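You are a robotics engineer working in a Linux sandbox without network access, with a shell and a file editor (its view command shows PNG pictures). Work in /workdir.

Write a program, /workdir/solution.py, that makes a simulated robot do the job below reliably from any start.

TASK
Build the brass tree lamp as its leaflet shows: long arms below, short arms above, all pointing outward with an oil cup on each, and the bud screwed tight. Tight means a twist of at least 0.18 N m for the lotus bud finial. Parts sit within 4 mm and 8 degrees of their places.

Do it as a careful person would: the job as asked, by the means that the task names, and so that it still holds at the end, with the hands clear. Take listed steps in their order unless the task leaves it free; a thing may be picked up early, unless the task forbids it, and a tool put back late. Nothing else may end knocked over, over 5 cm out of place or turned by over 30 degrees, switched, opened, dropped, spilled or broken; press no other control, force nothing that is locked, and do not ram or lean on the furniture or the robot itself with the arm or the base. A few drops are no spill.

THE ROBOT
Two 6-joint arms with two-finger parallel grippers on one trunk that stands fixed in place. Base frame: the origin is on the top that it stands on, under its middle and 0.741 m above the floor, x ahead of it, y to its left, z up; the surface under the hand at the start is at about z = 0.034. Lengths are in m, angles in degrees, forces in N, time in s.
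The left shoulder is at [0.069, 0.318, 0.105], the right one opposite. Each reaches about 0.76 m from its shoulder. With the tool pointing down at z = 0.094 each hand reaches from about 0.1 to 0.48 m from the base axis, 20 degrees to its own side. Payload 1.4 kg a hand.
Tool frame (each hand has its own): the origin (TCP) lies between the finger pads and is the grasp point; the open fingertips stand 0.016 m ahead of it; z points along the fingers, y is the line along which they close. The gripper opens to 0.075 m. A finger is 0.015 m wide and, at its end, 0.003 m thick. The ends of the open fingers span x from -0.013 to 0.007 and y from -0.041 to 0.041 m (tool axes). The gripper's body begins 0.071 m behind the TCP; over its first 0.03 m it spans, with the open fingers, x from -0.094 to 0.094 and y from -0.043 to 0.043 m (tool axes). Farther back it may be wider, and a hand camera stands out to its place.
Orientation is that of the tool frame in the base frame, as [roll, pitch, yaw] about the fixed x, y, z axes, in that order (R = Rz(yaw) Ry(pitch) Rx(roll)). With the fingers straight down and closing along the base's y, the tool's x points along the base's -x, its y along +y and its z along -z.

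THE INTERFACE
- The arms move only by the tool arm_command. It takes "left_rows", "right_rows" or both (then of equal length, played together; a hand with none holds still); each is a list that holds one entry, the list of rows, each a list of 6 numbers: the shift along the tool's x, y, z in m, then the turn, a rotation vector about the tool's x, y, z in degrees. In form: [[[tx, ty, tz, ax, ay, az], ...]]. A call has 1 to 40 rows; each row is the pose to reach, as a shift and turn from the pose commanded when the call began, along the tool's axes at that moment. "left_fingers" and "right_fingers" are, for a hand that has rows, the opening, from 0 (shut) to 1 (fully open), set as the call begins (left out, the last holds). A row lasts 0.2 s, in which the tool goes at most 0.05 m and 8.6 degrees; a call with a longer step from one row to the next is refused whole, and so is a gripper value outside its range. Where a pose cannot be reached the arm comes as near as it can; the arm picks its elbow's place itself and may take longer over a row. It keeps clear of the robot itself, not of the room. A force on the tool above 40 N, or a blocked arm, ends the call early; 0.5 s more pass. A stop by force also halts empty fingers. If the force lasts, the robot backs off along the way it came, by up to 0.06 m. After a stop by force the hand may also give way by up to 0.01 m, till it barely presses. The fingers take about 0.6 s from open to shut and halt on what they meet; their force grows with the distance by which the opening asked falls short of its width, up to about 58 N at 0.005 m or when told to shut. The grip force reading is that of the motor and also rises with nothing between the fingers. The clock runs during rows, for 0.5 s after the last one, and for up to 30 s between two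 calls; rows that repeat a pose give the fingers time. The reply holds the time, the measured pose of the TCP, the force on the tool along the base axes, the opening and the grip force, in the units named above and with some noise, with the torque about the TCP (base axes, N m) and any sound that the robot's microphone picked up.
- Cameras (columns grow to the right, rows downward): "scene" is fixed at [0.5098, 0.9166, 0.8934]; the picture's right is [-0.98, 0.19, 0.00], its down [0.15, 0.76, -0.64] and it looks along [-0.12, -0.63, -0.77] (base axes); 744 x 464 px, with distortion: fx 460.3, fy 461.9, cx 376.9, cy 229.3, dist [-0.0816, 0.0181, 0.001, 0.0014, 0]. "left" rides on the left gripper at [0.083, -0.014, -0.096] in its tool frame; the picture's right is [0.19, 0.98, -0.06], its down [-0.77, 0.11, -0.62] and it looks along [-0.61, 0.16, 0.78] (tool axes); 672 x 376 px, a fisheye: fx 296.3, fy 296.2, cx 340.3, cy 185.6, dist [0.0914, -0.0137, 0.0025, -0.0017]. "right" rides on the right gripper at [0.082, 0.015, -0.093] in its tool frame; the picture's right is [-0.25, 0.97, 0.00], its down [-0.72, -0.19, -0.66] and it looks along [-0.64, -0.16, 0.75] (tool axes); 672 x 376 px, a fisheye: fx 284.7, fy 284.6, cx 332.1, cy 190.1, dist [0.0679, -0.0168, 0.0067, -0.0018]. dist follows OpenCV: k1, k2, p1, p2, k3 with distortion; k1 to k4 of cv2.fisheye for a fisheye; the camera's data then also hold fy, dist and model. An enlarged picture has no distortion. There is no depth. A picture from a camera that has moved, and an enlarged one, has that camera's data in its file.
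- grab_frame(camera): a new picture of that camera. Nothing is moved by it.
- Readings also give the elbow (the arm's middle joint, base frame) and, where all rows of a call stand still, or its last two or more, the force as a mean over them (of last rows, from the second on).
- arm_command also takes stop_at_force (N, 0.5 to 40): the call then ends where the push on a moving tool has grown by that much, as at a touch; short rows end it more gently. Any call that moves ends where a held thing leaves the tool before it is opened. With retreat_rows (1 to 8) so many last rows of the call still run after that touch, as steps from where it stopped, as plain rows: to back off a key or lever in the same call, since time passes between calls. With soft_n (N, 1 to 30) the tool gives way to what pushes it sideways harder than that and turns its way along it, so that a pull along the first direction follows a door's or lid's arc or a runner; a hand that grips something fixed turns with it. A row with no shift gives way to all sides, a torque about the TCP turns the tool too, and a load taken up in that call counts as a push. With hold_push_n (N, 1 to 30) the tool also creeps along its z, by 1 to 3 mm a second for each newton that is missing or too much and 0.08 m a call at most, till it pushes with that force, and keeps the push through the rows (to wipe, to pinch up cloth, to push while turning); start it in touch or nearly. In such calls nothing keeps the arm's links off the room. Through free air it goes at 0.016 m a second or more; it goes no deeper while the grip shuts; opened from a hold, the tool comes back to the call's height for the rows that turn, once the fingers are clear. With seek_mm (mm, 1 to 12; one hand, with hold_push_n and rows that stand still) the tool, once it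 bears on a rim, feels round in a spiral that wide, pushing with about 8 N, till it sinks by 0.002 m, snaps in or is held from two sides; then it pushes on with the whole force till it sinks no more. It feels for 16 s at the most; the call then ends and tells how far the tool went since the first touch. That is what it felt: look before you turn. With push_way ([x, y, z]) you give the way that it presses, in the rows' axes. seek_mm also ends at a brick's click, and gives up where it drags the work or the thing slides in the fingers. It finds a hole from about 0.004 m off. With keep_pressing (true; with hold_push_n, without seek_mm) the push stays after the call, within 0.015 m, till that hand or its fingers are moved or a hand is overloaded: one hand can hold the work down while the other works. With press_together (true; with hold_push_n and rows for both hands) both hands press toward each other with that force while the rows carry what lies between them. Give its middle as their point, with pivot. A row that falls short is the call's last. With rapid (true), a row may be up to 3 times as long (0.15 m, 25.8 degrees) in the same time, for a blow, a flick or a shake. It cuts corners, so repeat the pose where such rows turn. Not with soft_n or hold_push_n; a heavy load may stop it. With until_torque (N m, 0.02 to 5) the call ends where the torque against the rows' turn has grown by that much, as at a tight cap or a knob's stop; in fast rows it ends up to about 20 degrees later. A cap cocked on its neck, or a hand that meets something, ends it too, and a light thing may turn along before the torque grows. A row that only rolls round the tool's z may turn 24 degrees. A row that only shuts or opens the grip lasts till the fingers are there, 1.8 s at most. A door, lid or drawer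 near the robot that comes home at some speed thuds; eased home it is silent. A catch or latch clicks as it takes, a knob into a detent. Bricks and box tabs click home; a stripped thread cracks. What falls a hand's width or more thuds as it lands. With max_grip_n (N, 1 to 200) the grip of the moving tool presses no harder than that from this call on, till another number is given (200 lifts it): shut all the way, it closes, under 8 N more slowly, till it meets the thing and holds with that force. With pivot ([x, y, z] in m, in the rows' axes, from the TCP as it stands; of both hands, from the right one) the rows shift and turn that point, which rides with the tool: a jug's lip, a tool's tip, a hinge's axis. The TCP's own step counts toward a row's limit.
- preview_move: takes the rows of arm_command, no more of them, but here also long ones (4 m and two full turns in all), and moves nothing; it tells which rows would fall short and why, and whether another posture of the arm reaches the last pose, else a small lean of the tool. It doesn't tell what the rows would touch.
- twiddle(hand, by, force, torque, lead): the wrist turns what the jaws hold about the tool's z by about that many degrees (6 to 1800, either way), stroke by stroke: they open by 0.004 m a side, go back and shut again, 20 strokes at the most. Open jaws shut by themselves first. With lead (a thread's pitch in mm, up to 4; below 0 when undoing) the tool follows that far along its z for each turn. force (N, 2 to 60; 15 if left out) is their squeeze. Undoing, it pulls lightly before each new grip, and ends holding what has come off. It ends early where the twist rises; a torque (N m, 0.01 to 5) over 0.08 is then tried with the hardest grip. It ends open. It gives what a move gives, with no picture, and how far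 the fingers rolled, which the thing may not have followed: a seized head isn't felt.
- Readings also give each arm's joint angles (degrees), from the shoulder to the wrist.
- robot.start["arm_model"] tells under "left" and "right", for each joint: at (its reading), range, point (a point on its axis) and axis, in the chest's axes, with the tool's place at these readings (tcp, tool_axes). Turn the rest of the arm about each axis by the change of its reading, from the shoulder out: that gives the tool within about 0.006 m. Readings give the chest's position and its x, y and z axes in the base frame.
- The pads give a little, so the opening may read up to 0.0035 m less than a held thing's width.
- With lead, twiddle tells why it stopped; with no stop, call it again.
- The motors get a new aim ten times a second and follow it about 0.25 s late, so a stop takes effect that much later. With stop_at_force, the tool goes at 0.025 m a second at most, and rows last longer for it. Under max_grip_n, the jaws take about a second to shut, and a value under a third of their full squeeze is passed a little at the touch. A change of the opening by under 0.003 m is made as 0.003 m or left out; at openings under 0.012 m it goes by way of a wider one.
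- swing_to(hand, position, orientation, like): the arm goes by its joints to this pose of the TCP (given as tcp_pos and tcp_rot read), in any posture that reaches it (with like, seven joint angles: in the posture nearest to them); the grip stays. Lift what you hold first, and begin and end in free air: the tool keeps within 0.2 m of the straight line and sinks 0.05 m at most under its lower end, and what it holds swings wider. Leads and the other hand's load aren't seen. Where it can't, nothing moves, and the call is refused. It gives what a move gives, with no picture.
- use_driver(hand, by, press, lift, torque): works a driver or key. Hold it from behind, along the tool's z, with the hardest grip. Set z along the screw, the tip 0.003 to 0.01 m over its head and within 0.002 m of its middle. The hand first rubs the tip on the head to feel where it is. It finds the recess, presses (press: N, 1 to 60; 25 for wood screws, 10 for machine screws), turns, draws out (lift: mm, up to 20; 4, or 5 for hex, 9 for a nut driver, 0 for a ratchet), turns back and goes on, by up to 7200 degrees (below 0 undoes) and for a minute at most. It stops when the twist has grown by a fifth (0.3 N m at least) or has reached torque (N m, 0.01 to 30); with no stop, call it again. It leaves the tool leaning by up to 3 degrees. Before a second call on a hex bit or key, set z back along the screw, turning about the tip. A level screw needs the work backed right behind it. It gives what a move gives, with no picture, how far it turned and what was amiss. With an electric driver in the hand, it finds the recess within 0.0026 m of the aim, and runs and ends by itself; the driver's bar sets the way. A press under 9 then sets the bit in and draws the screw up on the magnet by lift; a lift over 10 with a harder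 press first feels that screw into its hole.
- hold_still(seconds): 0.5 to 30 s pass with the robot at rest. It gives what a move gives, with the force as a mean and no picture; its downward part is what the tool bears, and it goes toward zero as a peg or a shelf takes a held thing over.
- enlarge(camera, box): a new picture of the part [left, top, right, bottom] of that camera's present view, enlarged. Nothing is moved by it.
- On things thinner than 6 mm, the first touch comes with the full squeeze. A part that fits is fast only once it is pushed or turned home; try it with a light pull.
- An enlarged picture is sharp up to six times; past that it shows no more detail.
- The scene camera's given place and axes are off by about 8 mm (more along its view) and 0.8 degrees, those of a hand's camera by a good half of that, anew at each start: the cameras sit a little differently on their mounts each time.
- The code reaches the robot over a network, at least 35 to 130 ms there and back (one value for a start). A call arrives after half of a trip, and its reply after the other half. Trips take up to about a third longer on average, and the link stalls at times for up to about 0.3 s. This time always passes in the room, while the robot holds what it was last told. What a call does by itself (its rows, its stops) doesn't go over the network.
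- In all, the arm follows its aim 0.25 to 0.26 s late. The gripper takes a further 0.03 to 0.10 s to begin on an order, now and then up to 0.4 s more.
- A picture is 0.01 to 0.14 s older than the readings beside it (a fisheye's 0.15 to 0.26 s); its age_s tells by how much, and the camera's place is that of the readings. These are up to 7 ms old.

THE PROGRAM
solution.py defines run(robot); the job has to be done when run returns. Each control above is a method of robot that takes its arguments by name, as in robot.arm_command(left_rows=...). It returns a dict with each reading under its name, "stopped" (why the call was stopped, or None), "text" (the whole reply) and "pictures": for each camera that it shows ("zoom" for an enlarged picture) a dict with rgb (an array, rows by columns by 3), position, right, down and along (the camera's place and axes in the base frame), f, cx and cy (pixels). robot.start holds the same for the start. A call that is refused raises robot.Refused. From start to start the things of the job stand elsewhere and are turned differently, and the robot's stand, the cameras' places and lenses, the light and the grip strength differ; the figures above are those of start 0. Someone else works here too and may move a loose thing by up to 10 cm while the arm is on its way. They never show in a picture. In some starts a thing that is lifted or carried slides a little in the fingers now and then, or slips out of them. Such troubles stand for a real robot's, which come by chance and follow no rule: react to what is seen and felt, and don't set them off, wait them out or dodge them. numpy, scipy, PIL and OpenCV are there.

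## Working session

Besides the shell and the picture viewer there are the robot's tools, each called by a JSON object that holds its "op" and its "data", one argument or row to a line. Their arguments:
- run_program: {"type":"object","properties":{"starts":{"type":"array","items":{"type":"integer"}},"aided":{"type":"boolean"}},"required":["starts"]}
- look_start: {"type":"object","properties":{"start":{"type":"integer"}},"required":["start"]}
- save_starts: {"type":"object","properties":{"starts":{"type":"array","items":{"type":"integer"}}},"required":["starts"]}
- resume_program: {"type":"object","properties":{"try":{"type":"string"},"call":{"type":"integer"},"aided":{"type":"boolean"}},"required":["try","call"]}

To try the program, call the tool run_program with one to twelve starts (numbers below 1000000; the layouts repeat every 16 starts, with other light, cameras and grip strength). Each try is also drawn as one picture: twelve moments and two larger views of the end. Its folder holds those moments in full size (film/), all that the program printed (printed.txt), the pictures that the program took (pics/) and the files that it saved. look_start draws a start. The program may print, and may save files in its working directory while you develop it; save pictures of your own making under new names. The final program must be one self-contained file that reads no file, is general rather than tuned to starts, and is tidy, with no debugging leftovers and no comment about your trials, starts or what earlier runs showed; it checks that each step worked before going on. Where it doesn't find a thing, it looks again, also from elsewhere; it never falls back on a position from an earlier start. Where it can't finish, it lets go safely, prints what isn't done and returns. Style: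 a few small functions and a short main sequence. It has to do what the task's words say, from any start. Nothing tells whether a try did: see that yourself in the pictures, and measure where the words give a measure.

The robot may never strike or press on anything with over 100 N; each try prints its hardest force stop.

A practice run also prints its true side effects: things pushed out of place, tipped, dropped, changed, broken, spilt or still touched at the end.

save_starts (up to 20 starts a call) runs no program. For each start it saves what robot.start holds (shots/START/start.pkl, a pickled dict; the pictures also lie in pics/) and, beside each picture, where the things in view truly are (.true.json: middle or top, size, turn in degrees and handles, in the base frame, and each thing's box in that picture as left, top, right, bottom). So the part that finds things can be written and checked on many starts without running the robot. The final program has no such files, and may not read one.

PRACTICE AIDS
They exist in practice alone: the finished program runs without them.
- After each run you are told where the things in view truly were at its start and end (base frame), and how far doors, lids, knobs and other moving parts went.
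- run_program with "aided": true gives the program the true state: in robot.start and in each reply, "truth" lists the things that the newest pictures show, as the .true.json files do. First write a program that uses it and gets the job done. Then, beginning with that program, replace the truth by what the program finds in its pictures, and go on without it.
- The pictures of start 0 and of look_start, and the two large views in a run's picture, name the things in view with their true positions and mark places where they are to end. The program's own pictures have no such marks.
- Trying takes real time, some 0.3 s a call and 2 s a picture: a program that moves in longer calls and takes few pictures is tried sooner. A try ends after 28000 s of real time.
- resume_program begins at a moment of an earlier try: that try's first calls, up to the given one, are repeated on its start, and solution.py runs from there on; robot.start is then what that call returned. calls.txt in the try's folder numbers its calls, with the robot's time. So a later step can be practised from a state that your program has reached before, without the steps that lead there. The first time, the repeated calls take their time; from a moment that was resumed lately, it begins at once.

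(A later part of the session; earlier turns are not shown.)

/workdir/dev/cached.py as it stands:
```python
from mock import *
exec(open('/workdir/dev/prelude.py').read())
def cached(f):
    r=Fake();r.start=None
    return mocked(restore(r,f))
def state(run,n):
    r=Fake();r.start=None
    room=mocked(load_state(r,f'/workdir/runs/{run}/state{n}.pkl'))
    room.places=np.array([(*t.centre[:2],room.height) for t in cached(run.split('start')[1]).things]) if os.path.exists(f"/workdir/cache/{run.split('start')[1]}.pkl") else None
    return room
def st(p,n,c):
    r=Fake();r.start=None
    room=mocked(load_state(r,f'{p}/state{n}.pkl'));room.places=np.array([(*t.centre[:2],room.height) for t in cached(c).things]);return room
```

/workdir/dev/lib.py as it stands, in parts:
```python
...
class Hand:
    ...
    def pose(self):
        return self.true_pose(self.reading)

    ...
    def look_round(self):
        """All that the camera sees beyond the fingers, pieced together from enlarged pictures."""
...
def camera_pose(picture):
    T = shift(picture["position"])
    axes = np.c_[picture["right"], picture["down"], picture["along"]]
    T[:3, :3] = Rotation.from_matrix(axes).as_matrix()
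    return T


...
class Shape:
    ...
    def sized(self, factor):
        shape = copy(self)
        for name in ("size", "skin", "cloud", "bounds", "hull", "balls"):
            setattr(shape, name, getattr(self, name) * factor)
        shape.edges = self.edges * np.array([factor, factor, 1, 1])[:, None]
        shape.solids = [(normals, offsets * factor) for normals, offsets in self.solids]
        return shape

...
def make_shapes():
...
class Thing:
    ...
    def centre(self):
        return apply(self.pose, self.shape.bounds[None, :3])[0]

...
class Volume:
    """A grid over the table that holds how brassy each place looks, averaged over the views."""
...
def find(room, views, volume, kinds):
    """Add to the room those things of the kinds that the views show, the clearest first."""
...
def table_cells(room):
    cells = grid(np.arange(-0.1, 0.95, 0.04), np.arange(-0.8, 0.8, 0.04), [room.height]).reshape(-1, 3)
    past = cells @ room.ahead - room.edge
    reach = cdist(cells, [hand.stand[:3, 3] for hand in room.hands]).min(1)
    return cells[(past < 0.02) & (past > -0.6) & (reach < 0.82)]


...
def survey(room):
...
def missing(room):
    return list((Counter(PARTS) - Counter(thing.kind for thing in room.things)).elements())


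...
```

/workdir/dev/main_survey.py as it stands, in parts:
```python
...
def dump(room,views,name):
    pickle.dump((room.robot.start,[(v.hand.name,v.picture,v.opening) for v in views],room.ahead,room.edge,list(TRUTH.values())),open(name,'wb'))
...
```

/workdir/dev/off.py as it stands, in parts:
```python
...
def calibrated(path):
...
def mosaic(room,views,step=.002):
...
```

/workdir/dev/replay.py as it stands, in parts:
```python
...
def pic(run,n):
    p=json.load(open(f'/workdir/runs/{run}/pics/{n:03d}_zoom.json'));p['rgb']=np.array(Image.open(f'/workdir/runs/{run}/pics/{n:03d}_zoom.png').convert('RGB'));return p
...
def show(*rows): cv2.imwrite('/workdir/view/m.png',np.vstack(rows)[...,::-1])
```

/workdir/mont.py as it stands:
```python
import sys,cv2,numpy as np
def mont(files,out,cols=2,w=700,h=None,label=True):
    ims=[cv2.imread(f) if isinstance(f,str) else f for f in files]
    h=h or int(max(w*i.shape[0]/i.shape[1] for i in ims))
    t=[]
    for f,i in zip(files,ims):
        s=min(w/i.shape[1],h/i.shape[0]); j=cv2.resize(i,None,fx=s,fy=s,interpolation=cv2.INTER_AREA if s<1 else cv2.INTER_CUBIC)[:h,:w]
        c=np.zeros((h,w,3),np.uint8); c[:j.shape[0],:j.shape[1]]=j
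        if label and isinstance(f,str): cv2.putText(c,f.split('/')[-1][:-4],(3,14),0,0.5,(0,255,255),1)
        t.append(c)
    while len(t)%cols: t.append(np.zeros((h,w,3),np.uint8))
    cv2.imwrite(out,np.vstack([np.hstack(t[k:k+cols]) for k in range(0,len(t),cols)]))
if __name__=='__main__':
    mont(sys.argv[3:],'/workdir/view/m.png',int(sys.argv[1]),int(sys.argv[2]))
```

View /workdir/runs/040_start38/film.png

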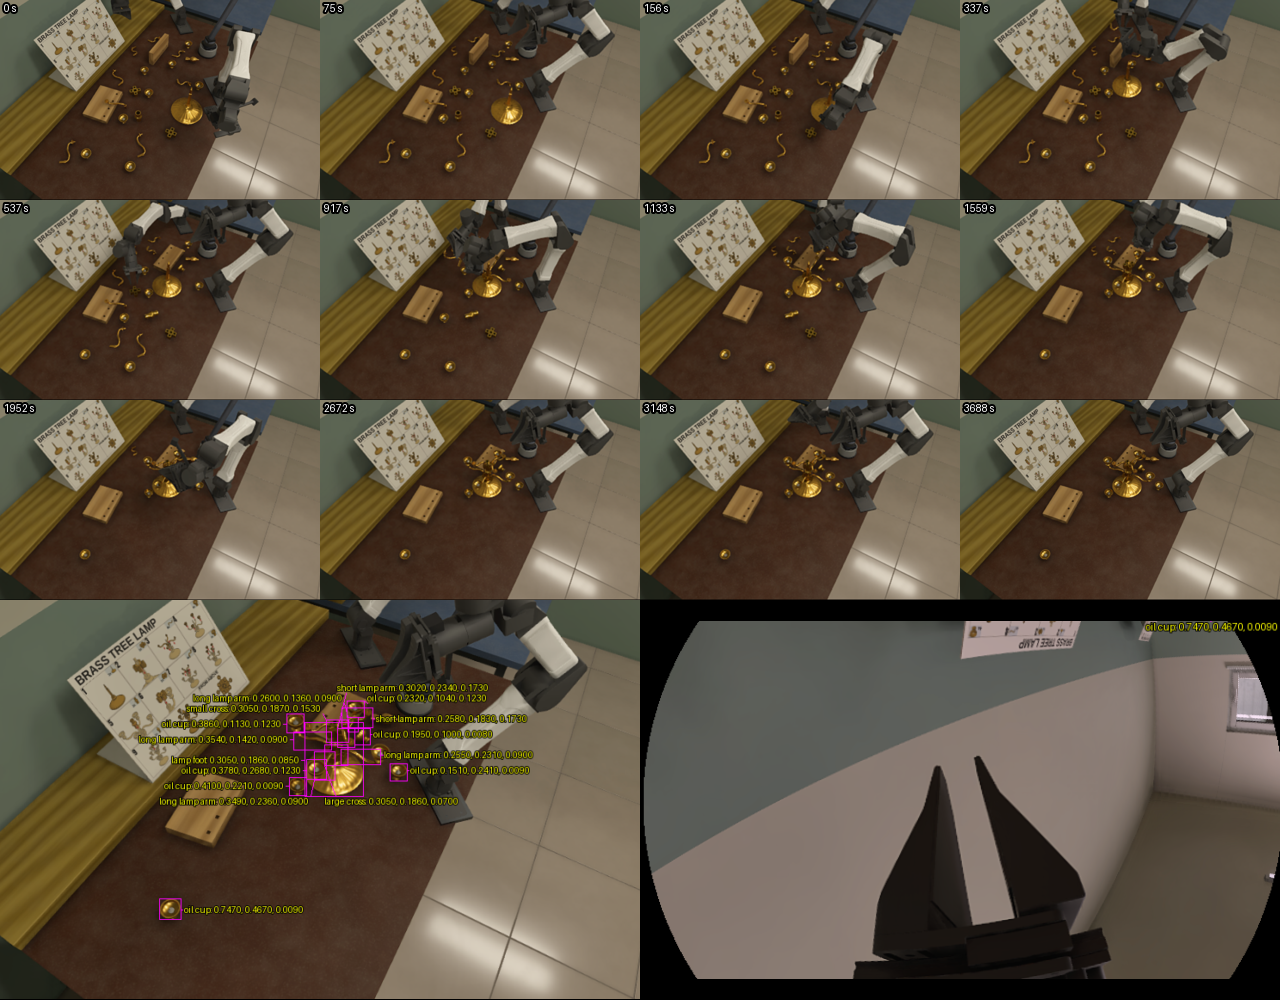

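```bash
cd /workdir/dev; awk '/WORK 3 /,/WORK 7 /' ../runs/040_start38/log.txt | cut -c1-200 | grep -v 'glide settle' | head -50; python3 - <<'E'
from cached import *
for n in (2,3,4):
    room=state('040_start38',n)
    print(n,[(t.kind,t.centre.round(3),t.pose[2,:3].round(2)) for t in room.things if 'block' in t.kind or t.kind=='foot'],missing(room))
room=state('040_start38',2)
print([(t.kind,(t.centre*1e3).round().astype(int).tolist()) for t in room.loose])
E
cat zmap.py
```

```text
 491 WORK 3 t 254.4 cpu 135 MB 723
 491 review_lamp
 491 look_about
 533   fit5 foot q0.67 [-39.8  20.3  -0.2] [ 0.  0. -0.]
 533   fit6 foot q0.83 [ 0.1 -0.1  0. ] [  0.1  -0.  -19.8]
 542 shelve short arm
 543 pick short arm right
 550     fingers right 33.0 -> 32.7 0.0 F [ 0.  -1.   0.1]
 554   fit7 short arm q0.25 [-4.7 -3.4 -0.6] [ 0.1  0.  -0.7]
 554   fit8 short arm q0.60 [-16.1 -15.6  -1.1] [  0.2   0.9 -16.7]
 554   fit9 short arm q0.88 [-17.1 -15.6  -1.2] [  1.1  -0.6 -19.1]
 558     glide pick [-0.1  0.3  0.4] [ 0.1 -0.  -0. ] z13.8 F [ 0.2 -0.4 -0.2] T [-0.03 -0.04  0.03]
 559   fit10 short arm q0.83 [-0.1 -0.6  0.5] [-0.2  0.  -0.8]
 560     fingers right 0.0 -> 19.8 50.6 F [ 0.1  0.3 -0.3]
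 564     glide pick [-0.3  0.3 -0.5] [-0.2  0.2  0.2] z83.5 F [ 0.3 -2.  -1.3] T [ 0.05  0.01 -0.01]
 566   fit11 short arm q0.82 [ 0.1 -0.7  1.1] [ 0.3 -0.7 -0.5]
 566 put_down right
 577 SETBACK the right arm was stopped: stopped in row 7 (right hand): the force on the tool passed its limit at 44 N (the readings are from after the stop); the commanded pose is now the measured one
 577     TEXT ['stops so far: 1, the hardest at 44 N', 'stopped in row 7 (right hand): the force on the tool passed its limit at 44 N (the readings are from after the stop); the commanded pose is now 
 577 WORK 4 t 327.1 cpu 151 MB 723
 578 hand_over large cross right
 581     TEXT ['stops so far: 1, the hardest at 44 N'] [0.5, -42.0, -0.1, 62.1, -0.5, 0.2] [30.4, -1.7, 35.3, 28.9, 55.8, -74.7]
 581     fingers left 67.0 -> 66.9 0.0 F [-0.8 -0.5  0.7]
 585     TEXT ['stops so far: 1, the hardest at 44 N'] [46.5, -8.7, 11.6, 49.7, 18.2, -28.2] [0.5, -42.0, -0.1, 62.1, -0.5, 0.2]
 589     TEXT ['stops so far: 1, the hardest at 44 N'] [-41.7, -22.6, 69.0, -40.8, -9.5, -91.7] [46.5, -8.7, 11.6, 49.7, 18.2, -28.1]
 592   fit12 short arm q0.32 [-1.1 -1.2  2.7] [-3.  -1.2 -3.5]
 592   fit13 short arm q0.40 [-7.  -2.9  4.2] [-17.5   3.3 -11.1]
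 593   fit14 short arm q0.23 [-5.6 -3.7  7.4] [-19.3 -14.4 -10.1]
 593   fit15 short arm q0.23 [ 9.7 11.8 -8. ] [16.1  4.7  5. ]
 593   fit16 short arm q0.31 [11.1 32.8 -6.5] [13.8  0.3 16.9]
 593   fit17 short arm q0.26 [ 20.2  29.  -33.9] [10.3 16.6 26.2]
 593 SETBACK the short arm is not where it should be
 593 WORK 5 t 336.5 cpu 154 MB 723
 595 hand_over large cross right
 598     TEXT ['stops so far: 1, the hardest at 44 N'] [-41.7, -22.6, 69.0, -40.8, -9.5, -91.7] [46.5, -8.7, 11.6, 49.7, 18.2, -28.1]
 598     fingers left 67.0 -> 66.9 0.1 F [ 0.1  0.6 -0.1]
 601     TEXT ['stops so far: 1, the hardest at 44 N'] [46.7, -31.6, 40.7, 24.6, 16.6, -0.5] [-41.7, -22.6, 69.0, -40.8, -9.5, -91.7]
 603     TEXT ['stops so far: 1, the hardest at 44 N'] [-41.2, -19.6, 46.8, 1.2, -24.9, -75.1] [46.7, -31.5, 40.6, 24.6, 16.7, -0.5]
 605   fit18 short arm q0.24 [-0.8 -0.8 -0. ] [ 1.2 -3.9 -2.1]
 606   fit19 short arm q0.25 [-3.2  0.4 -2.2] [-4.   9.4  2.3]
 606   fit20 short arm q0.33 [-20.2 -10.3  -1.1] [ -7.5  14.6 -16.6]
 606   fit21 short arm q0.20 [ -1.5   9.5 -11.8] [ 2.8 16.9 13.2]
 606   fit22 short arm q0.16 [-22.5  -5.4   0.3] [-16.7  18.8 -16.9]
 607   fit23 short arm q0.22 [-15.4 -10.    3.9] [-18.3  31.8  -3.1]
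 607 SETBACK the short arm is not where it should be
 607 WORK 6 t 344.3 cpu 157 MB 723
 607 put_down right
 613     TEXT ['stops so far: 1, the hardest at 44 N'] [27.6, -22.0, 35.7, 39.9, -3.6, -21.1] [-41.2, -19.6, 46.8, 1.2, -24.9, -75.1]
 615     TEXT ['stops so far: 1, the hardest at 44 N'] [41.4, -15.8, 44.9, 19.9, 8.1, -14.5] [-41.2, -19.6, 46.8, 1.2, -24.9, -75.1]
 620     TEXT ['stops so far: 1, the hardest at 44 N'] [41.4, -10.7, 53.6, 5.8, 8.0, -14.5] [-41.2, -19.6, 46.8, 1.2, -24.9, -75.1]
2 [('foot', array([0.32, 0.2 , 0.09]), array([-0., -0.,  1.])), ('large block', array([0.64, 0.22, 0.01]), array([-0., -0.,  1.]))] []
3 [('foot', array([0.34, 0.17, 0.09]), array([-0.,  0.,  1.])), ('large block', array([0.64, 0.22, 0.01]), array([-0., -0.,  1.]))] []
4 [('foot', array([0.3 , 0.19, 0.09]), array([-0., -0.,  1.])), ('large block', array([0.64, 0.22, 0.01]), array([-0., -0.,  1.]))] []
[('cup', [558, 333, 10]), ('cup', [393, 67, 10]), ('cup', [149, 241, 10]), ('spacer', [489, 342, 24]), ('cup', [235, 60, 10]), ('cup', [408, 220, 9]), ('long arm', [579, 249, 24]), ('small cross', [368, 455, 5]), ('cup', [92, -71, 10]), ('cup', [574, 564, 9]), ('long arm', [545, 64, 2]), ('short arm', [210, 190, 2]), ('long arm', [513, 471, 2]), ('short arm', [167, -25, 2]), ('large cross', [471, 185, 5]), ('long arm', [823, 424, 3]), ('short arm', [410, -107, 3]), ('bud', [111, 47, 9]), ('short arm', [270, -181, 2]), ('cup', [743, 463, 9])]
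from cached import *
def zdraw(room,t,k=1300,label='',extra=()):
    n=520;im=np.full((n,n,3),255,np.uint8);c=t.centre
    px=lambda p:np.stack([n/2-(p[...,1]-c[1])*k,n*.35-(p[...,0]-c[0])*k],-1).astype(np.int32)
    a=np.cross(Z,room.ahead);cv2.line(im,*[tuple(map(int,px(room.ahead*room.edge+s*a))) for s in(-2,2)],(150,100,0),2)
    for h in room.hands:
        for r in (.6,.65,.7,.75): cv2.circle(im,tuple(map(int,px(h.stand[:3,3]))),int(r*k),(200,200,200) if r!=.7 else (120,120,255),1)
    for o in sorted(room.things,key=lambda o:'block' not in o.kind):
        col=(255,0,0) if o is t else (210,210,170) if 'block' in o.kind else (0,0,200) if o in room.lamp else (0,130,0)
        for u in px(o.skin): cv2.circle(im,tuple(map(int,u)),1,col,-1)
    for p in extra: cv2.polylines(im,[px(np.array(p))],False,(200,0,200),2);cv2.circle(im,tuple(map(int,px(np.array(p[0])))),4,(0,0,0),-1)
    cv2.putText(im,label,(5,30),0,.8,(0,0,0),2);cv2.rectangle(im,(0,0),(n-1,n-1),(0,0,0));return im
def far(room): return max(room.loose,key=lambda t:min(norm((t.centre-h.stand[:3,3])[:2]) for h in room.hands))
if __name__=='__main__':
    for f in sys.argv[1:]:
        room=cached(f);t=far(room);cv2.imwrite(f'/tmp/z{int(f):02d}.png',zdraw(room,t,label=f+' '+t.kind)[...,::-1])
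        print(f,t.kind,'h %.3f'%room.height,'size %.3f'%room.size,(t.pose[:3,2]).round(2))
```

```bash
cd /workdir/dev; cat replay.py; cat off.py; ls ../runs/040_start38/pics | head -8; ls -d ../runs/*/ | wc -l; for d in ../runs/*/; do if grep -qs first_look $d/log.txt; then echo -n "$(basename $d) "; fi; done; cat t_all.py | head -40
```

```text
from cached import *
import json
from PIL import Image
def pic(run,n):
    p=json.load(open(f'/workdir/runs/{run}/pics/{n:03d}_zoom.json'));p['rgb']=np.array(Image.open(f'/workdir/runs/{run}/pics/{n:03d}_zoom.png').convert('RGB'));return p
def setq(room,h,q):
    T=h.tool(h.unbent(np.array(q,float)));s=room.robot.state
    s[h.name+'_tcp_pos']=T[:3,3];s[h.name+'_tcp_rot']=Rotation.from_matrix(T[:3,:3]).as_euler('xyz',degrees=True)
    for g in room.hands: g.reply=s
    h.forget_aim()
def rounds(room,run,n,hands):
    views=[]
    for h in room.hands: setq(room,h,PARKED)
    for k,h in enumerate(hands):
        it=iter(sorted(int(f.split('_')[0]) for f in os.listdir(f'/workdir/runs/{run}/pics') if f.endswith('zoom.json'))[n+3*k:]);h.enlarge=lambda box:pic(run,next(it));views.append(h.look_round())
    return views
def crops(views,p,things=(),r=.06,size=300,cls=False):
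    ims=[]
    for v in views:
        c=v.project(p[None])[0];k=size/2/(r*v.f/norm(v.eye-p));M=np.array([[k,0,size/2-k*c[0]],[0,k,size/2-k*c[1]]])
        im=cv2.warpAffine(np.uint8([[0,0,0],[90,0,90],[160,120,0],[255,255,0]])[v.colours] if cls else v.rgb,M,(size,size))
        for t in things:
            for x,y in v.project(apply(t.pose,t.outline(v,[])[0]))@M[:,:2].T+M[:,2]: cv2.circle(im,(int(x),int(y)),1,(0,255,255),-1)
        ims.append(im)
    return np.hstack(ims)
def show(*rows): cv2.imwrite('/workdir/view/m.png',np.vstack(rows)[...,::-1])
import sys,pickle,time,glob
sys.path[:0]=['/workdir/dev','/workdir']
import lib
from lib import *
from mont import mont
np.set_printoptions(precision=2,suppress=True,linewidth=200)
class Fake: pass
def _rs(self,k): self.__dict__.update(self.sized(k).__dict__)
Shape.resize=_rs
def load_survey(path):
    start,pics,ahead,edge,truth=pickle.load(open(path,'rb'))
    r=Fake();r.start=start;room=Room(r);room.ahead,room.edge=ahead,edge
    hands={h.name:h for h in room.hands};views=[]
    for n,p,o in pics:
        hands[n].opening=o;views.append(View(hands[n],p));views[-1].other_arm=hands[n].mate.body(PARKED*1.,.075)
    for h in room.hands: learn_colours(h,[v for v in views if v.hand is h][:13])
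    return room,views,start.get('truth')
def show(ims,cols,w): mont([np.ascontiguousarray(i[...,::-1]) if i.ndim==3 else cv2.cvtColor(i,cv2.COLOR_GRAY2BGR) for i in ims],'/workdir/view/m.png',cols,w)
def load_close(d='/workdir/runs/012_start12/'):
    room,views,truth=load_survey(d+'survey.pkl');h,poses,errs=pickle.load(open(d+'poses.pkl','rb'));room.height=h
    for hd,e in zip(room.hands,errs): hd.set_errors(e)
    for v,p in zip(views,poses): v.pose=p
    zs=[]
    for i,t,p in pickle.load(open(d+'zooms.pkl','rb')):
        v=View(views[i].hand,p);v.pose=views[i].pose;v.truth=t;v.station=i;zs.append(v)
    return room,views,zs,truth
def upright(v,size=660,gain=1.0):
    u=v.project(v.eye+v.pose[:3,:3]@np.r_[(np.array(v.rgb.shape[1::-1])/2-v.centre)/v.f,1]*0.2+np.array([[0,0,0],[0,0,.001]]));d=u[1]-u[0]
    M=cv2.getRotationMatrix2D((336,336),np.degrees(np.arctan2(d[0],-d[1])),size/672)
    return (255*(cv2.warpAffine(v.rgb,M,(672,672),flags=cv2.INTER_CUBIC)/255.)**gain).astype(np.uint8)
def ortho(v,T,xr,yr,px=8,s=0.967,gain=0.7,gridstep=5):
    xs=np.arange(xr[0],xr[1],1/px);ys=np.arange(yr[1],yr[0],-1/px)
    P=np.stack([*np.meshgrid(xs,ys),np.zeros((len(ys),len(xs)))],-1)*MM*s
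    im=cv2.remap(v.rgb,v.project(P@T[:3,:3].T+T[:3,3]).astype(np.float32),None,cv2.INTER_LINEAR)
    im=(255*(im/255.)**gain).astype(np.uint8);o=im.copy()
    for x in range(-200,200,gridstep):
        c=int(round((x-xr[0])*px));cv2.line(o,(c,0),(c,9999),(0,255,255) if x%10==0 else (255,255,255),1)
        c2=int(round((yr[1]-x)*px));cv2.line(o,(0,c2),(9999,c2),(0,255,255) if x%10==0 else (255,255,255),1)
    im=cv2.addWeighted(im,.75,o,.25,0)
    for x in range(-200,200,10):
        cv2.putText(im,str(x),(int((x-xr[0])*px)+2,12),0,.42,(0,255,255),1);cv2.putText(im,str(x),(1,int((yr[1]-x)*px)-2),0,.42,(0,255,255),1)
    return im
def facing(v,p):
    d=unit((v.eye-p)*[1,1,0]);T=shift(p);T[:3,:3]=np.c_[np.cross(Z,d),Z,d];return T
_ee=lib.edge_equations
def ee(thing,view,*a):
    view.fitted=view.pose;return _ee(thing,view,*a)
lib.edge_equations=ee
def overlay(v,things,others=(),crop=True,size=400,gain=0.75):
    P=[];C=[];v=copy(v);v.pose=getattr(v,'fitted',v.pose)
    for t in things:
        o=t.outline(v,[*others,*things])
        if not len(o[0]): continue
        good=_ee(t,v,*o[:2],0)[2];P.append(v.project(apply(t.pose,o[0])));C.append(good)
    im=(255*(v.rgb/255.)**gain).astype(np.uint8)
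    if not P: return cv2.resize(im,(size,size))
    P=np.vstack(P);C=np.concatenate(C);c=(P.min(0)+P.max(0))/2;half=np.ptp(P,axis=0).max()*.6+8
    if not crop: c=np.array(im.shape[1::-1])/2;half=c.max()
    k=size/2/half;M=np.array([[k,0,size/2-k*c[0]],[0,k,size/2-k*c[1]]]);im=cv2.warpAffine(im,M,(size,size),flags=cv2.INTER_CUBIC)
    for p,g in zip(P*k+M[:,2],C): cv2.circle(im,(int(p[0]*16),int(p[1]*16)),12,(0,255,0) if g else (255,0,0),-1,cv2.LINE_AA,4)
    return im

def calibrated(path):
    import os
    room,views,truth=load_survey(path);c=path.replace('survey.pkl','poses.pkl')
    if not os.path.exists(c):
        h=calibrate(room.hands,views);pickle.dump((h,[v.pose for v in views],[hd.errors for hd in room.hands]),open(c,'wb'))
    room.height,poses,errs=pickle.load(open(c,'rb'))
    for hd,e in zip(room.hands,errs): hd.set_errors(e)
    for v,p in zip(views,poses): v.pose=p
    return room,views,truth
def mosaic(room,views,step=.002):
    acc=0;W=0;n=(int(1.05/step),int(1.5/step));G=grid(np.arange(n[0])*step-.1,np.arange(n[1])*step-.7,[0])[:,:,0]
    for v in views:
        im=v.plan_view(np.dstack([v.rgb,(~v.fingers&(v.rgb.max(2)>0))]).astype(np.float32),[-.1,-.7,room.height+.01],step,n)
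        w=(im[...,3]>.99)*(unit(v.eye-G)[...,2])**20;acc=acc+im[...,:3]*w[...,None];W=W+w
    im=(acc/(W[...,None]+1e-12)).astype(np.uint8)
    im[np.abs(G@room.ahead-room.edge)<step/2]=(0,255,255)
    for t in room.things:
        u=((t.skin[::25,:2]-[-.1,-.7])/step+.5).astype(int).clip(0,np.array(n)-1)
        if 'block' in t.kind or t.kind=='foot': cv2.polylines(im,[cv2.convexHull(u[:,::-1].astype(np.int32))],True,(0,255,0))
        else: im[u[:,0],u[:,1]]={'cup':(0,0,255),'long arm':(0,255,0),'short arm':(0,255,255),'large cross':(255,0,0),'small cross':(255,0,255)}.get(t.kind,(255,255,255))
    return im
def furnished(f):
    p=sorted(glob.glob(f'/workdir/runs/0*_start{f}/things.pkl'))[0];room,views,truth=calibrated(p.replace('things','survey'))
    s,ts=pickle.load(open(p,'rb'));room.shapes=make_shapes();room.scale=s
    for sh in room.shapes.values(): sh.resize(s)
    room.things=[Thing(k,room.shapes[k],T) for k,T in ts]
    return room,views
def spath(f): return glob.glob(f'/workdir/runs/01[1356]_start{f}/survey.pkl')[0]
def furnished(f,name='things'):
    p=spath(f);room,views,truth=calibrated(p);base=make_shapes();refine_shelf(room,views)
    room.things=[Thing(k,base[k].sized(s),T) for k,T,s in pickle.load(open(p.replace('survey',name),'rb'))]
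    room.size=room.things[0].shape.size;room.shapes={k:sh.sized(room.size) for k,sh in base.items()};room.truth=truth
    return room,views
from scipy.optimize import least_squares
def resect(room,views,v,G=None,search=45):
    P0=v.pose;G=G or [grain(w,room.height) for w in views]
    for search in (search,8):
        g=grain(v,room.height);A=[];B=[]
        for w,gj in zip(views,G):
            if w is not v:
                for spot in sorted(g[2]&gj[2]):
                    try: o=patch_offset(gj,g,np.array(spot),search)
                    except Exception: o=None
                    if o is not None: A.append([*np.array(spot)*MM,room.height]);B.append(v.project(np.array([*(spot+o)*MM,room.height])))
        A=np.array(A);B=np.array(B)
        if len(A)<5: v.pose=P0;return None
        def r(x): v.pose=P0@screw(x*[1e-3,1e-3,1e-3,1,1,1]);return (v.project(A)-B).ravel()
        s=least_squares(r,np.zeros(6),loss='soft_l1');s=least_squares(r,s.x,loss='cauchy');r(s.x)
    P=v.pose;v.pose=P0
    return P,len(A),np.median(np.abs(s.fun)),A
000_left.json
000_left.png
000_right.json
000_right.png
000_scene.json
000_scene.png
001_zoom.json
001_zoom.png
81
039_start35 039_start37 039_start40 039_start41 039_start43 040_start38 040_start44 040_start45 040_start50 040_start57 from off import *
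np.set_printoptions(precision=1)
for f in sys.argv[1:]:
    p=spath(f);t0=time.process_time()
    room,views,truth=calibrated(p);room.shapes=make_shapes()
    s=truth[0]['size'][2]/.184;refine_shelf(room,views)
    vol=Volume(room,views,table_cells(room))
    find(room,views,vol,['foot']);k=room.things[0].shape.size;room.shapes={n:sh.sized(k) for n,sh in room.shapes.items()}
    find(room,views,vol,['large block','small block'])
    find(room,views,Volume(room,views,table_cells(room)),PARTS)
    K=PARTS+['large block','small block','foot']
    for t in room.things: K.remove(t.kind)
    print(f,'%.3f'%(k/s),K,' '.join(f'{t.kind}{t.quality:.2f}' for t in room.things if t.quality<.6),'%.0fs'%(time.process_time()-t0),'up',[round(t.quality,2) for t in room.things if 'arm' in t.kind and t.pose[2,2]>.9])
    pickle.dump([(t.kind,t.pose,t.shape.size) for t in room.things],open(p.replace('survey','things'),'wb'))
```

```bash
cd /workdir/dev; cat ../runs/040_start38/pics/002_zoom.json | head -c 500; echo; head -12 ../runs/040_start38/calls.txt | cut -c1-120; cat ../src/40_calibrate.py | sed -n 45,107p; python3 - <<'E'
from cached import *
for r in '039_start35 039_start37 039_start40 039_start41 039_start43 040_start38 040_start44 040_start45 040_start50 040_start57'.split():
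    room=state(r,2);print(r,[(t.kind,t.centre.round(2).tolist(),t.pose[2,2].round(2)) for t in room.things if 'block' in t.kind],missing(room))
E
```

```text
1 0.1 s enlarge
2 1.1 s swing_to
3 2.7 s arm_command
4 5.7 s arm_command
5 6.5 s swing_to
6 8.2 s arm_command
7 10.6 s arm_command
8 14.9 s arm_command
9 15.1 s enlarge
10 15.2 s enlarge
11 15.3 s enlarge
12 17.4 s arm_command


def tie_equations(poses, height, pairs, rays, size, slack):
    """Weighted misses of the tie points, and their slopes by camera poses and table height."""
    R, eye = poses[pairs, :3, :3], poses[pairs, :3, 3]
    ray = (R @ rays[..., None])[..., 0]
    slant = ray / ray[..., 2:]
    lever = slant * (height - eye[..., 2:])
    miss = -np.diff(eye + lever, axis=1)[:, 0, :2]
    usual = max(2 * np.median(norm(miss, axis=1)), 0.2 * MM, slack)
    weight = 0.5 / usual / np.sqrt(1 + (norm(miss, axis=1, keepdims=True) / usual)**4)
    flatten = (np.eye(3) - slant[..., None] * Z)[..., :2, :]
    swing = np.radians(np.cross(lever[..., None, :], np.eye(3)))
    slopes = np.concatenate([flatten @ R, flatten @ swing @ R], -1)
    slopes = np.concatenate([slopes[:, 0], -slopes[:, 1], (slant[:, 0] - slant[:, 1])[:, :2, None]], -1)
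    columns = np.c_[(6 * pairs[..., None] + np.arange(6)).reshape(-1, 12), np.full(len(pairs), size - 1)]
    J = sparse.csr_matrix(((slopes * weight[..., None]).ravel(), columns.repeat(2, 0).ravel(),
                           13 * np.arange(miss.size + 1)), shape=(miss.size, size))
    return J, (miss * weight).ravel()


def arm_equations(hand, views, column, size):
    """The same for the hand's cameras against its readings, and for its errors, which leave the
    fingertips some millimetres off in the middle of its reach."""
    mine = [i for i, view in enumerate(views) if view.hand is hand]
    readings = np.array([views[i].reading for i in mine])
    poses = np.array([views[i].pose for i in mine])
    weight = np.tile([1 / (0.5 * MM)] * 3 + [1 / 0.1] * 3, len(mine))
    usual = hand.stand @ shift(grid([0.2, 0.4], [-0.15, 0.15], [0.1]).reshape(-1, 3)) @ turn(Y, 180)

    def miss(errors):
        hand.set_errors(errors)
        off = unscrew(inv(hand.true_pose(readings) @ hand.mount) @ poses).ravel()
        tips = (hand.true_pose(usual) - usual)[:, :3, 3].ravel()
        return np.r_[off * weight, tips / (4 * MM), (errors - ERROR_MEAN) / ERROR_SPREAD]

    errors, steps = hand.errors, ERROR_SPREAD / 100
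    nudged = np.array([miss(errors + step) for step in np.diag(steps)])
    r = miss(errors)
    J = np.zeros((len(r), size))
    J[:, column:column + len(errors)] = (nudged - r).T / steps
    J[np.arange(len(weight)), (6 * np.array(mine)[:, None] + np.arange(6)).ravel()] = weight
    return sparse.csr_matrix(J), r


def calibrate(hands, views):
    """Find the errors of both arms and the poses of the views. Gives the table's height."""
    height, count = 0.0, len(ERROR_MEAN)
    columns = 6 * len(views) + count * np.arange(len(hands))
    size = columns[-1] + count + 1
    for search, patches in ((50, 8), (12, 10), (4, 25)):
        pairs, rays = tie_points(views, height, search, patches)
        for slack in 0.5 * search * MM * 0.6**np.arange(12):
            parts = [tie_equations(np.array([v.pose for v in views]), height, pairs, rays, size, slack)]
            parts += [arm_equations(hand, views, column, size) for hand, column in zip(hands, columns)]
            step = -np.linalg.solve(sum(J.T @ J for J, _ in parts).toarray(),
                                    sum(J.T @ r for J, r in parts))
            height += step[-1]
            for i, view in enumerate(views):
                view.pose = view.pose @ screw(step[6 * i:6 * i + 6])
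            for hand, column in zip(hands, columns):
                hand.set_errors(hand.errors + step[column:column + count])
    return height
039_start35 [('large block', [0.65, 0.29, 0.01], np.float64(1.0)), ('small block', [0.29, -0.06, 0.01], np.float64(1.0))] []
039_start37 [('small block', [0.25, -0.1, 0.0], np.float64(1.0)), ('large block', [0.62, 0.25, 0.01], np.float64(1.0))] []
039_start40 [('large block', [0.63, 0.34, 0.0], np.float64(1.0)), ('small block', [0.29, -0.04, 0.0], np.float64(1.0))] []
039_start41 [('small block', [0.27, -0.09, 0.0], np.float64(1.0)), ('large block', [0.61, 0.29, 0.01], np.float64(1.0))] []
039_start43 [('small block', [0.27, -0.06, 0.0], np.float64(1.0)), ('large block', [0.64, 0.28, 0.01], np.float64(1.0))] []
040_start38 [('large block', [0.64, 0.22, 0.01], np.float64(1.0))] []
040_start44 [('large block', [0.42, 0.14, 0.01], np.float64(1.0)), ('small block', [0.45, -0.36, 0.01], np.float64(1.0))] []
040_start45 [('large block', [0.65, 0.29, 0.01], np.float64(1.0)), ('small block', [0.3, -0.07, 0.01], np.float64(1.0))] []
040_start50 [('large block', [0.63, 0.29, 0.0], np.float64(1.0)), ('small block', [0.27, -0.07, 0.0], np.float64(1.0))] []
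040_start57 [('large block', [0.61, 0.29, 0.01], np.float64(1.0)), ('small block', [0.27, -0.09, 0.0], np.float64(1.0))] []cat: ../runs/040_start38/pics/002_zoom.json: No such file or directory
```

```bash
cd /workdir/dev; ls ../runs/040_start38/pics | grep json | head -12 | tr '\n' ' '; cat ../runs/040_start38/pics/009_zoom.json | tr -d ' \n' | head -c 500; echo
cat > resurvey.py <<'E'
"""rebuild survey.pkl of a traced run from its pictures"""
from replay import *
def resurvey(run):
    room=state(run,2);hs=room.hands;start=dict(room.robot.start)
    for h in hs:
        T=camera_pose(h.lens)@inv(h.bracket);start[h.name+'_tcp_pos']=T[:3,3];start[h.name+'_tcp_rot']=Rotation.from_matrix(T[:3,:3]).as_euler('xyz',degrees=True);start[h.name+'_opening']=.075
    ns=sorted(int(f.split('_')[0]) for f in os.listdir(f'/workdir/runs/{run}/pics') if f.endswith('zoom.json'))[1:]
    pics=[]
    while ns[2]==ns[0]+2 and len(pics)<26:
        tiles=[pic(run,ns.pop(0)) for _ in range(3)];h=hs[len(pics)>=13]
        h.enlarge=lambda box:tiles.pop(0);keep=[];_V=lib.View;lib.View=lambda hand,p:keep.append(p);h.look_round();lib.View=_V
        pics.append((h.name,keep[0],.075))
    pickle.dump((start,pics,room.ahead,room.edge,None),open(f'/workdir/runs/{run}/survey.pkl','wb'));return len(pics)
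if __name__=='__main__':
    for r in sys.argv[1:]:
        n=resurvey(r);room,views,_=calibrated(f'/workdir/runs/{r}/survey.pkl');print(r,n,room.height,state(r,2).height)
E
OMP_NUM_THREADS=1 timeout 500 python3 resurvey.py 040_start38; cat > t_block.py <<'E'
from cached import *
p=f'/workdir/runs/{sys.argv[1]}/survey.pkl'
room,views,truth=calibrated(p);room.shapes=make_shapes()
vol=Volume(room,views,table_cells(room))
find(room,views,vol,['foot']);k=room.things[0].shape.size;room.shapes={n:sh.sized(k) for n,sh in room.shapes.items()}
_fg=lib.fit_guess
def fg(t,v,o,lean):
    c=t.centre;r=_fg(t,v,o,lean)
    if lean==0: print(lean,t.kind,c.round(3),'>',(r.centre*1e3).round(),r.pose[2,:3],'q%.2f'%r.quality,len(v))
    return r
lib.fit_guess=fg
find(room,views,vol,['large block','small block'])
print([(t.kind,t.quality) for t in room.things])
ims=[mosaic(room,views)]+[np.uint8(255*vol.value[:,:,k]) for k in (1,5,12,20)]
show(ims,3,600)
E
OMP_NUM_THREADS=1 timeout 500 python3 t_block.py 040_start38
```

```text
000_left.json 000_right.json 000_scene.json 001_zoom.json 011_zoom.json 012_zoom.json 013_zoom.json 015_zoom.json 016_zoom.json 017_zoom.json 020_zoom.json 021_zoom.json cat: ../runs/040_start38/pics/009_zoom.json: No such file or directory
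Traceback (most recent call last):
  File "/workdir/dev/resurvey.py", line 16, in <module>
    n=resurvey(r);room,views,_=calibrated(f'/workdir/runs/{r}/survey.pkl');print(r,n,room.height,state(r,2).height)
                               ~~~~~~~~~~^^^^^^^^^^^^^^^^^^^^^^^^^^^^^^^^^
  File "/workdir/dev/off.py", line 65, in calibrated
    room,views,truth=load_survey(path);c=path.replace('survey.pkl','poses.pkl')
                     ~~~~~~~~~~~^^^^^^
  File "/workdir/dev/off.py", line 16, in load_survey
    for h in room.hands: learn_colours(h,[v for v in views if v.hand is h][:13])
                         ~~~~~~~~~~~~~^^^^^^^^^^^^^^^^^^^^^^^^^^^^^^^^^^^^^^^^^^
  File "/workdir/dev/lib.py", line 525, in learn_colours
    inner = cv2.erode((views[0].fingers & views[0].filled).astype(np.uint8), np.ones((35, 35))) > 0
                       ~~~~~^^^
IndexError: list index out of range
Traceback (most recent call last):
  File "/workdir/dev/t_block.py", line 3, in <module>
    room,views,truth=calibrated(p);room.shapes=make_shapes()
                     ~~~~~~~~~~^^^
  File "/workdir/dev/off.py", line 65, in calibrated
    room,views,truth=load_survey(path);c=path.replace('survey.pkl','poses.pkl')
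                     ~~~~~~~~~~~^^^^^^
  File "/workdir/dev/off.py", line 16, in load_survey
    for h in room.hands: learn_colours(h,[v for v in views if v.hand is h][:13])
                         ~~~~~~~~~~~~~^^^^^^^^^^^^^^^^^^^^^^^^^^^^^^^^^^^^^^^^^^
  File "/workdir/dev/lib.py", line 525, in learn_colours
    inner = cv2.erode((views[0].fingers & views[0].filled).astype(np.uint8), np.ones((35, 35))) > 0
                       ~~~~~^^^
IndexError: list index out of range
```

```bash
cd /workdir/dev; ls ../runs/040_start38/pics | grep zoom.json | sort -n | head -100 | sed 's/_zoom.json//' | tr '\n' ' '; ls ../runs/040_start38/pics | wc -l
```

```text
001 011 012 013 015 016 017 020 021 022 024 025 026 029 030 031 033 034 035 038 039 040 044 045 046 050 051 052 054 055 056 059 060 061 063 064 065 068 069 070 075 077 078 080 081 082 085 086 087 089 090 091 094 095 096 098 099 100 103 104 105 110 111 112 115 116 117 119 120 121 124 125 126 128 129 130 133 134 135 141 154 155 156 159 160 161 163 164 165 167 168 169 173 174 175 177 178 179 186 197 2636
```

```bash
cd /workdir/dev; sed -i 's/while ns\[2\]==ns\[0\]+2 and/while ns[2]<=ns[0]+4 and/' resurvey.py; OMP_NUM_THREADS=1 timeout 280 python3 resurvey.py 040_start38 && OMP_NUM_THREADS=1 timeout 280 python3 t_block.py 040_start38
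```

```text
040_start38 26 -0.006214618926273435 -0.006243703498945236
0 large block [0.64 0.22 0.01] > [637. 219.   7.] [-0. -0.  1.] q0.95 4
0 large block [-0.06 -0.64  0.06] > [ -44. -661.   56.] [ 0.  1. -0.] q0.31 2
0 large block [0.81 0.24 0.06] > [838. 224.  57.] [-0.  1.  0.] q0.28 4
0 large block [0.76 0.18 0.06] > [795. 180.  57.] [-0.  1.  0.] q0.29 4
0 small block [-0.05 -0.63  0.04] > [ -33. -655.   40.] [-0.  1. -0.] q0.35 2
0 small block [0.76 0.18 0.04] > [783. 168.  39.] [0. 1. 0.] q0.33 4
0 small block [0.81 0.24 0.04] > [830. 215.  39.] [ 0.  1. -0.] q0.33 4
0 small block [0.63 0.23 0.01] > [623. 229.   8.] [-0. -0.  1.] q0.70 4
0 small block [-0.05 -0.63  0.04] > [ -33. -655.   40.] [-0.  1. -0.] q0.35 2
0 small block [0.81 0.24 0.04] > [835. 221.  40.] [ 0.  1. -0.] q0.33 4
0 small block [0.76 0.18 0.04] > [783. 168.  39.] [ 0.  1. -0.] q0.35 4
0 small block [-0.04 -0.62  0.04] > [ -33. -631.   39.] [-0.  1.  0.] q0.40 1
0 small block [0.76 0.18 0.04] > [780. 165.  39.] [ 0.  1. -0.] q0.36 4
0 small block [0.8  0.23 0.04] > [828. 214.  40.] [ 0.  1. -0.] q0.33 4
[('foot', np.float64(0.7721594289113622)), ('large block', np.float64(0.9523809523809523)), ('small block', np.float64(0.3956043956043956))]
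```

View /workdir/view/m.png

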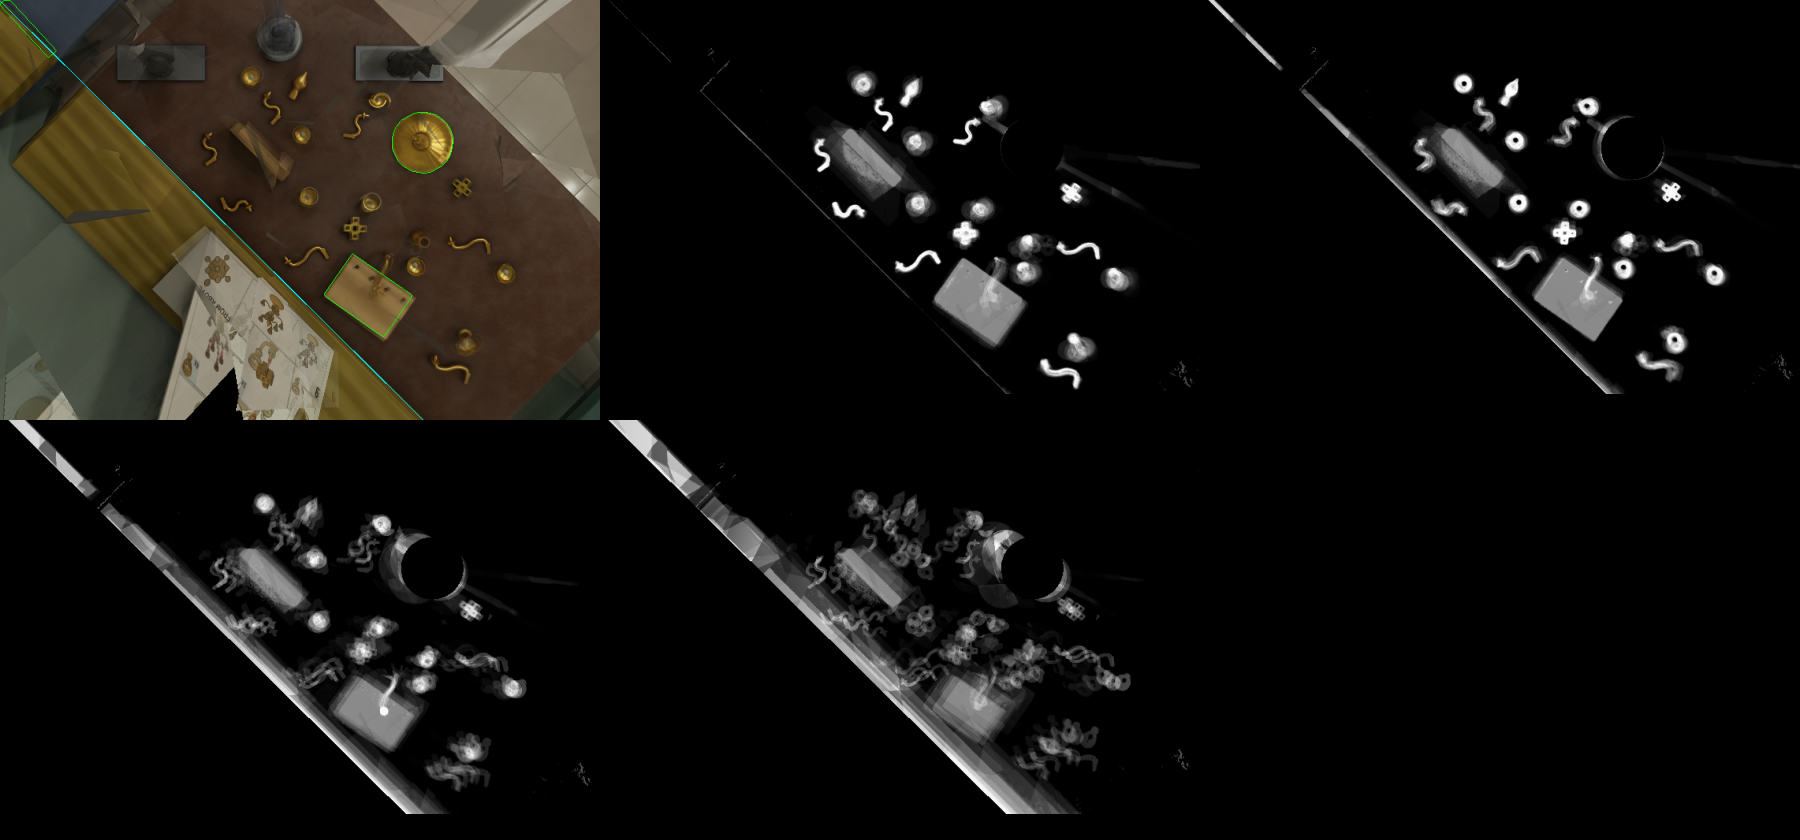

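```bash
cd /workdir/dev; awk '/WORK 1 /,/WORK 3 /' ../runs/040_start38/log.txt | cut -c1-160 | grep -v 'glide settle' | head -30;  awk '/WORK 20 /,/WORK 22 /' ../runs/040_start50/log.txt | cut -c1-520 | head -40; awk '/WORK 23 /,/WORK 24 /' ../runs/040_start50/log.txt | grep -v "N'\] \[" | cut -c1-520 | head -40
```

```text
   0 WORK 1 t 0.0 cpu 0 MB 105
   0 first_look
 325 shelve foot
 349 drag foot left
 366     fingers left 0.0 -> 0.0 39.5 F [-0.1 -0.5 -1.6]
 370   fit1 foot q0.80 [ 0.7  1.1 -0.1] [-0.1 -0.1 -0.1]
 389     glide drag [ 5.3 -0.4 -1.8] [ 0.1 -0.4  2. ] z96.7 F [-0.2 -0.2  0.9] T [-0.01  0.   -0.02]
 389 WORK 2 t 173.9 cpu 107 MB 722
 389 review_lamp
 389 look_about
 433   fit2 foot q0.84 [-24.8  56.1  -0.1] [0.  0.  0.1]
 433   fit3 foot q0.85 [-0.  0. -0.] [-0.   0.   2.6]
 433 shelve foot
 458 drag foot left
 471     fingers left 0.0 -> 0.0 39.7 F [0.5 0.2 0.4]
 475   fit4 foot q0.77 [ 2.   1.2 -0.1] [-0.1 -0.1  1.8]
 491     glide drag [-10.6  -1.3 -10.2] [-0.5  4.1 -0.6] z85.1 F [-0.2 -0.9 -0.5] T [-0.02  0.    0.03]
 491 WORK 3 t 254.4 cpu 135 MB 723
2579 WORK 20 t 1733.8 cpu 361 MB 587
2590 pick cup right
2599     fingers right 54.0 -> 54.0 0.0 F [-2.8 -0.7 -0.4]
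2606   fit140 cup q0.96 [-2.6 -0.2 -0.5] [ 0.9 -0.4 -0. ]
2608     glide settle [-0.2  0.3 -0.7] [-0.2 -0.1  0.1] z37.3 F [0.  0.2 1. ] T [-0.01 -0.01  0.04]
2610     glide settle [ 0.  -0.8 -1.1] [0.1 0.1 0. ] z36.9 F [-0.5  0.  -0.5] T [0.02 0.   0.01]
2611     glide settle [-0.2  0.2  0.3] [ 0.  -0.1 -0. ] z38.3 F [-0.6 -0.3 -0.9] T [0.   0.   0.01]
2612 SETBACK the right arm was stopped: out of reach
2612     TEXT ["right hand out of reach, approached as far as the arm can: row 2 (row 2: the arm would meet the robot's body; short by 0.008 m and 0.0 degrees)"] [75.0, 30.1, 9.1, 5.2, 22.8, -20.8] [-3.5, -41.2, -0.8, 62.2, 4.1, -1.3]
2613     fingers right 54.0 -> 54.0 0.0 F [ 0.8 -2.   0.6]
2615     glide let_go [0.2 2.1 0.8] [ 0.2  0.1 -0.1] z99.8 F [0.4 0.2 0.1] T [-0.02  0.    0.  ]
2615 WORK 21 t 1767.9 cpu 373 MB 587
2625 pick cup left
2636     fingers left 54.0 -> 53.8 0.1 F [ 0.4 -0.4  0.4]
2640   fit141 cup q0.92 [-0.8 -0.7 -0.1] [-0.2 -0.1  0.1]
2642     glide settle [-0.7  1.4 -0.6] [0.3 0.3 0.6] z36.6 F [-0.3 -0.7  0.7] T [ 0.02 -0.01 -0.03]
2644     glide settle [1.2 0.3 0.3] [ 0.4 -0.1 -0.3] z37.5 F [-0.1  0.6 -0.9] T [ 0.03  0.04 -0.01]
2645     glide settle [0.7 0.7 0.3] [-0.2 -0.   0. ] z37.5 F [0.4 0.6 0.2] T [0.01 0.02 0.01]
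2647     glide settle [ 0.1 -0.3 -0.4] [-0.1  0.1  0.1] z36.8 F [-0.6  0.6 -0.4] T [ 0.03 -0.01 -0.02]
2648 SETBACK the left arm was stopped: stopped in row 4 (left hand): the force on the tool passed its limit at 42 N (the readings are from after the stop); the commanded pose is now the measured one
2648     TEXT ['stops so far: 1, the hardest at 42 N', 'stopped in row 4 (left hand): the force on the tool passed its limit at 42 N (the readings are from after the stop); the commanded pose is now the measured one'] [32.9, -0.5, 65.3, 43.5, -46.9, -65.3] [0.1, -41.8, -0.4, 62.2, 0.1, -0.4]
2648     TEXT ['stops so far: 1, the hardest at 42 N'] [32.9, -0.5, 65.3, 43.6, -46.8, -65.3] [0.4, -41.8, -0.4, 62.2, -0.2, -0.2]
2648     fingers left 54.0 -> 53.8 0.0 F [-0.2 -0.1  0.4]
2651     TEXT ['stops so far: 1, the hardest at 42 N'] [39.4, -10.1, 54.6, 70.0, -44.5, -56.5] [0.1, -41.8, -0.4, 62.2, 0.1, -0.4]
2651     glide let_go [ 0.2  0.  -0.2] [ 0.1 -0.1 -0.1] z94.2 F [ 0.6  0.4 -0.2] T [0.01 0.01 0.02]
2651 WORK 22 t 1807.0 cpu 383 MB 587
2766 WORK 23 t 1870.5 cpu 399 MB 587
2773 pick cup right
2781     fingers right 54.0 -> 54.0 0.0 F [-1.7 -0.4 -0.8]
2789   fit148 cup q0.96 [-0.2 -0.  -0.7] [-0.  -0.   0.1]
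2792     glide settle [-2.6 -1.3  0.3] [-0.3 -0.1  0.2] z40.6 F [-0.3 -0.1  0.1] T [ 0.01 -0.06  0.01]
2794     glide settle [-0.9 -0.8 -1.9] [-0.3  0.  -0. ] z38.4 F [-0.1  0.4  0.8] T [-0.01  0.    0.  ]
2796     glide settle [ 0.5  0.6 -0.7] [0.2 0.  0.2] z39.6 F [ 1.   0.1 -0.2] T [ 0.01  0.   -0.03]
2798     glide settle [ 1.   0.6 -0.4] [-0.  -0.1 -0.1] z39.9 F [-0.9 -1.  -0.1] T [ 0.02 -0.03 -0.02]
2799 SETBACK the right arm was stopped: out of reach
2800     fingers right 54.0 -> 54.0 0.1 F [-0.3 -1.9  0.3]
2803     glide let_go [0.5 0.4 0.5] [ 0.4  0.2 -0.3] z99.5 F [-0.4 -0.9 -0.5] T [ 0.01 -0.02 -0.02]
2803 WORK 24 t 1904.4 cpu 407 MB 587
```

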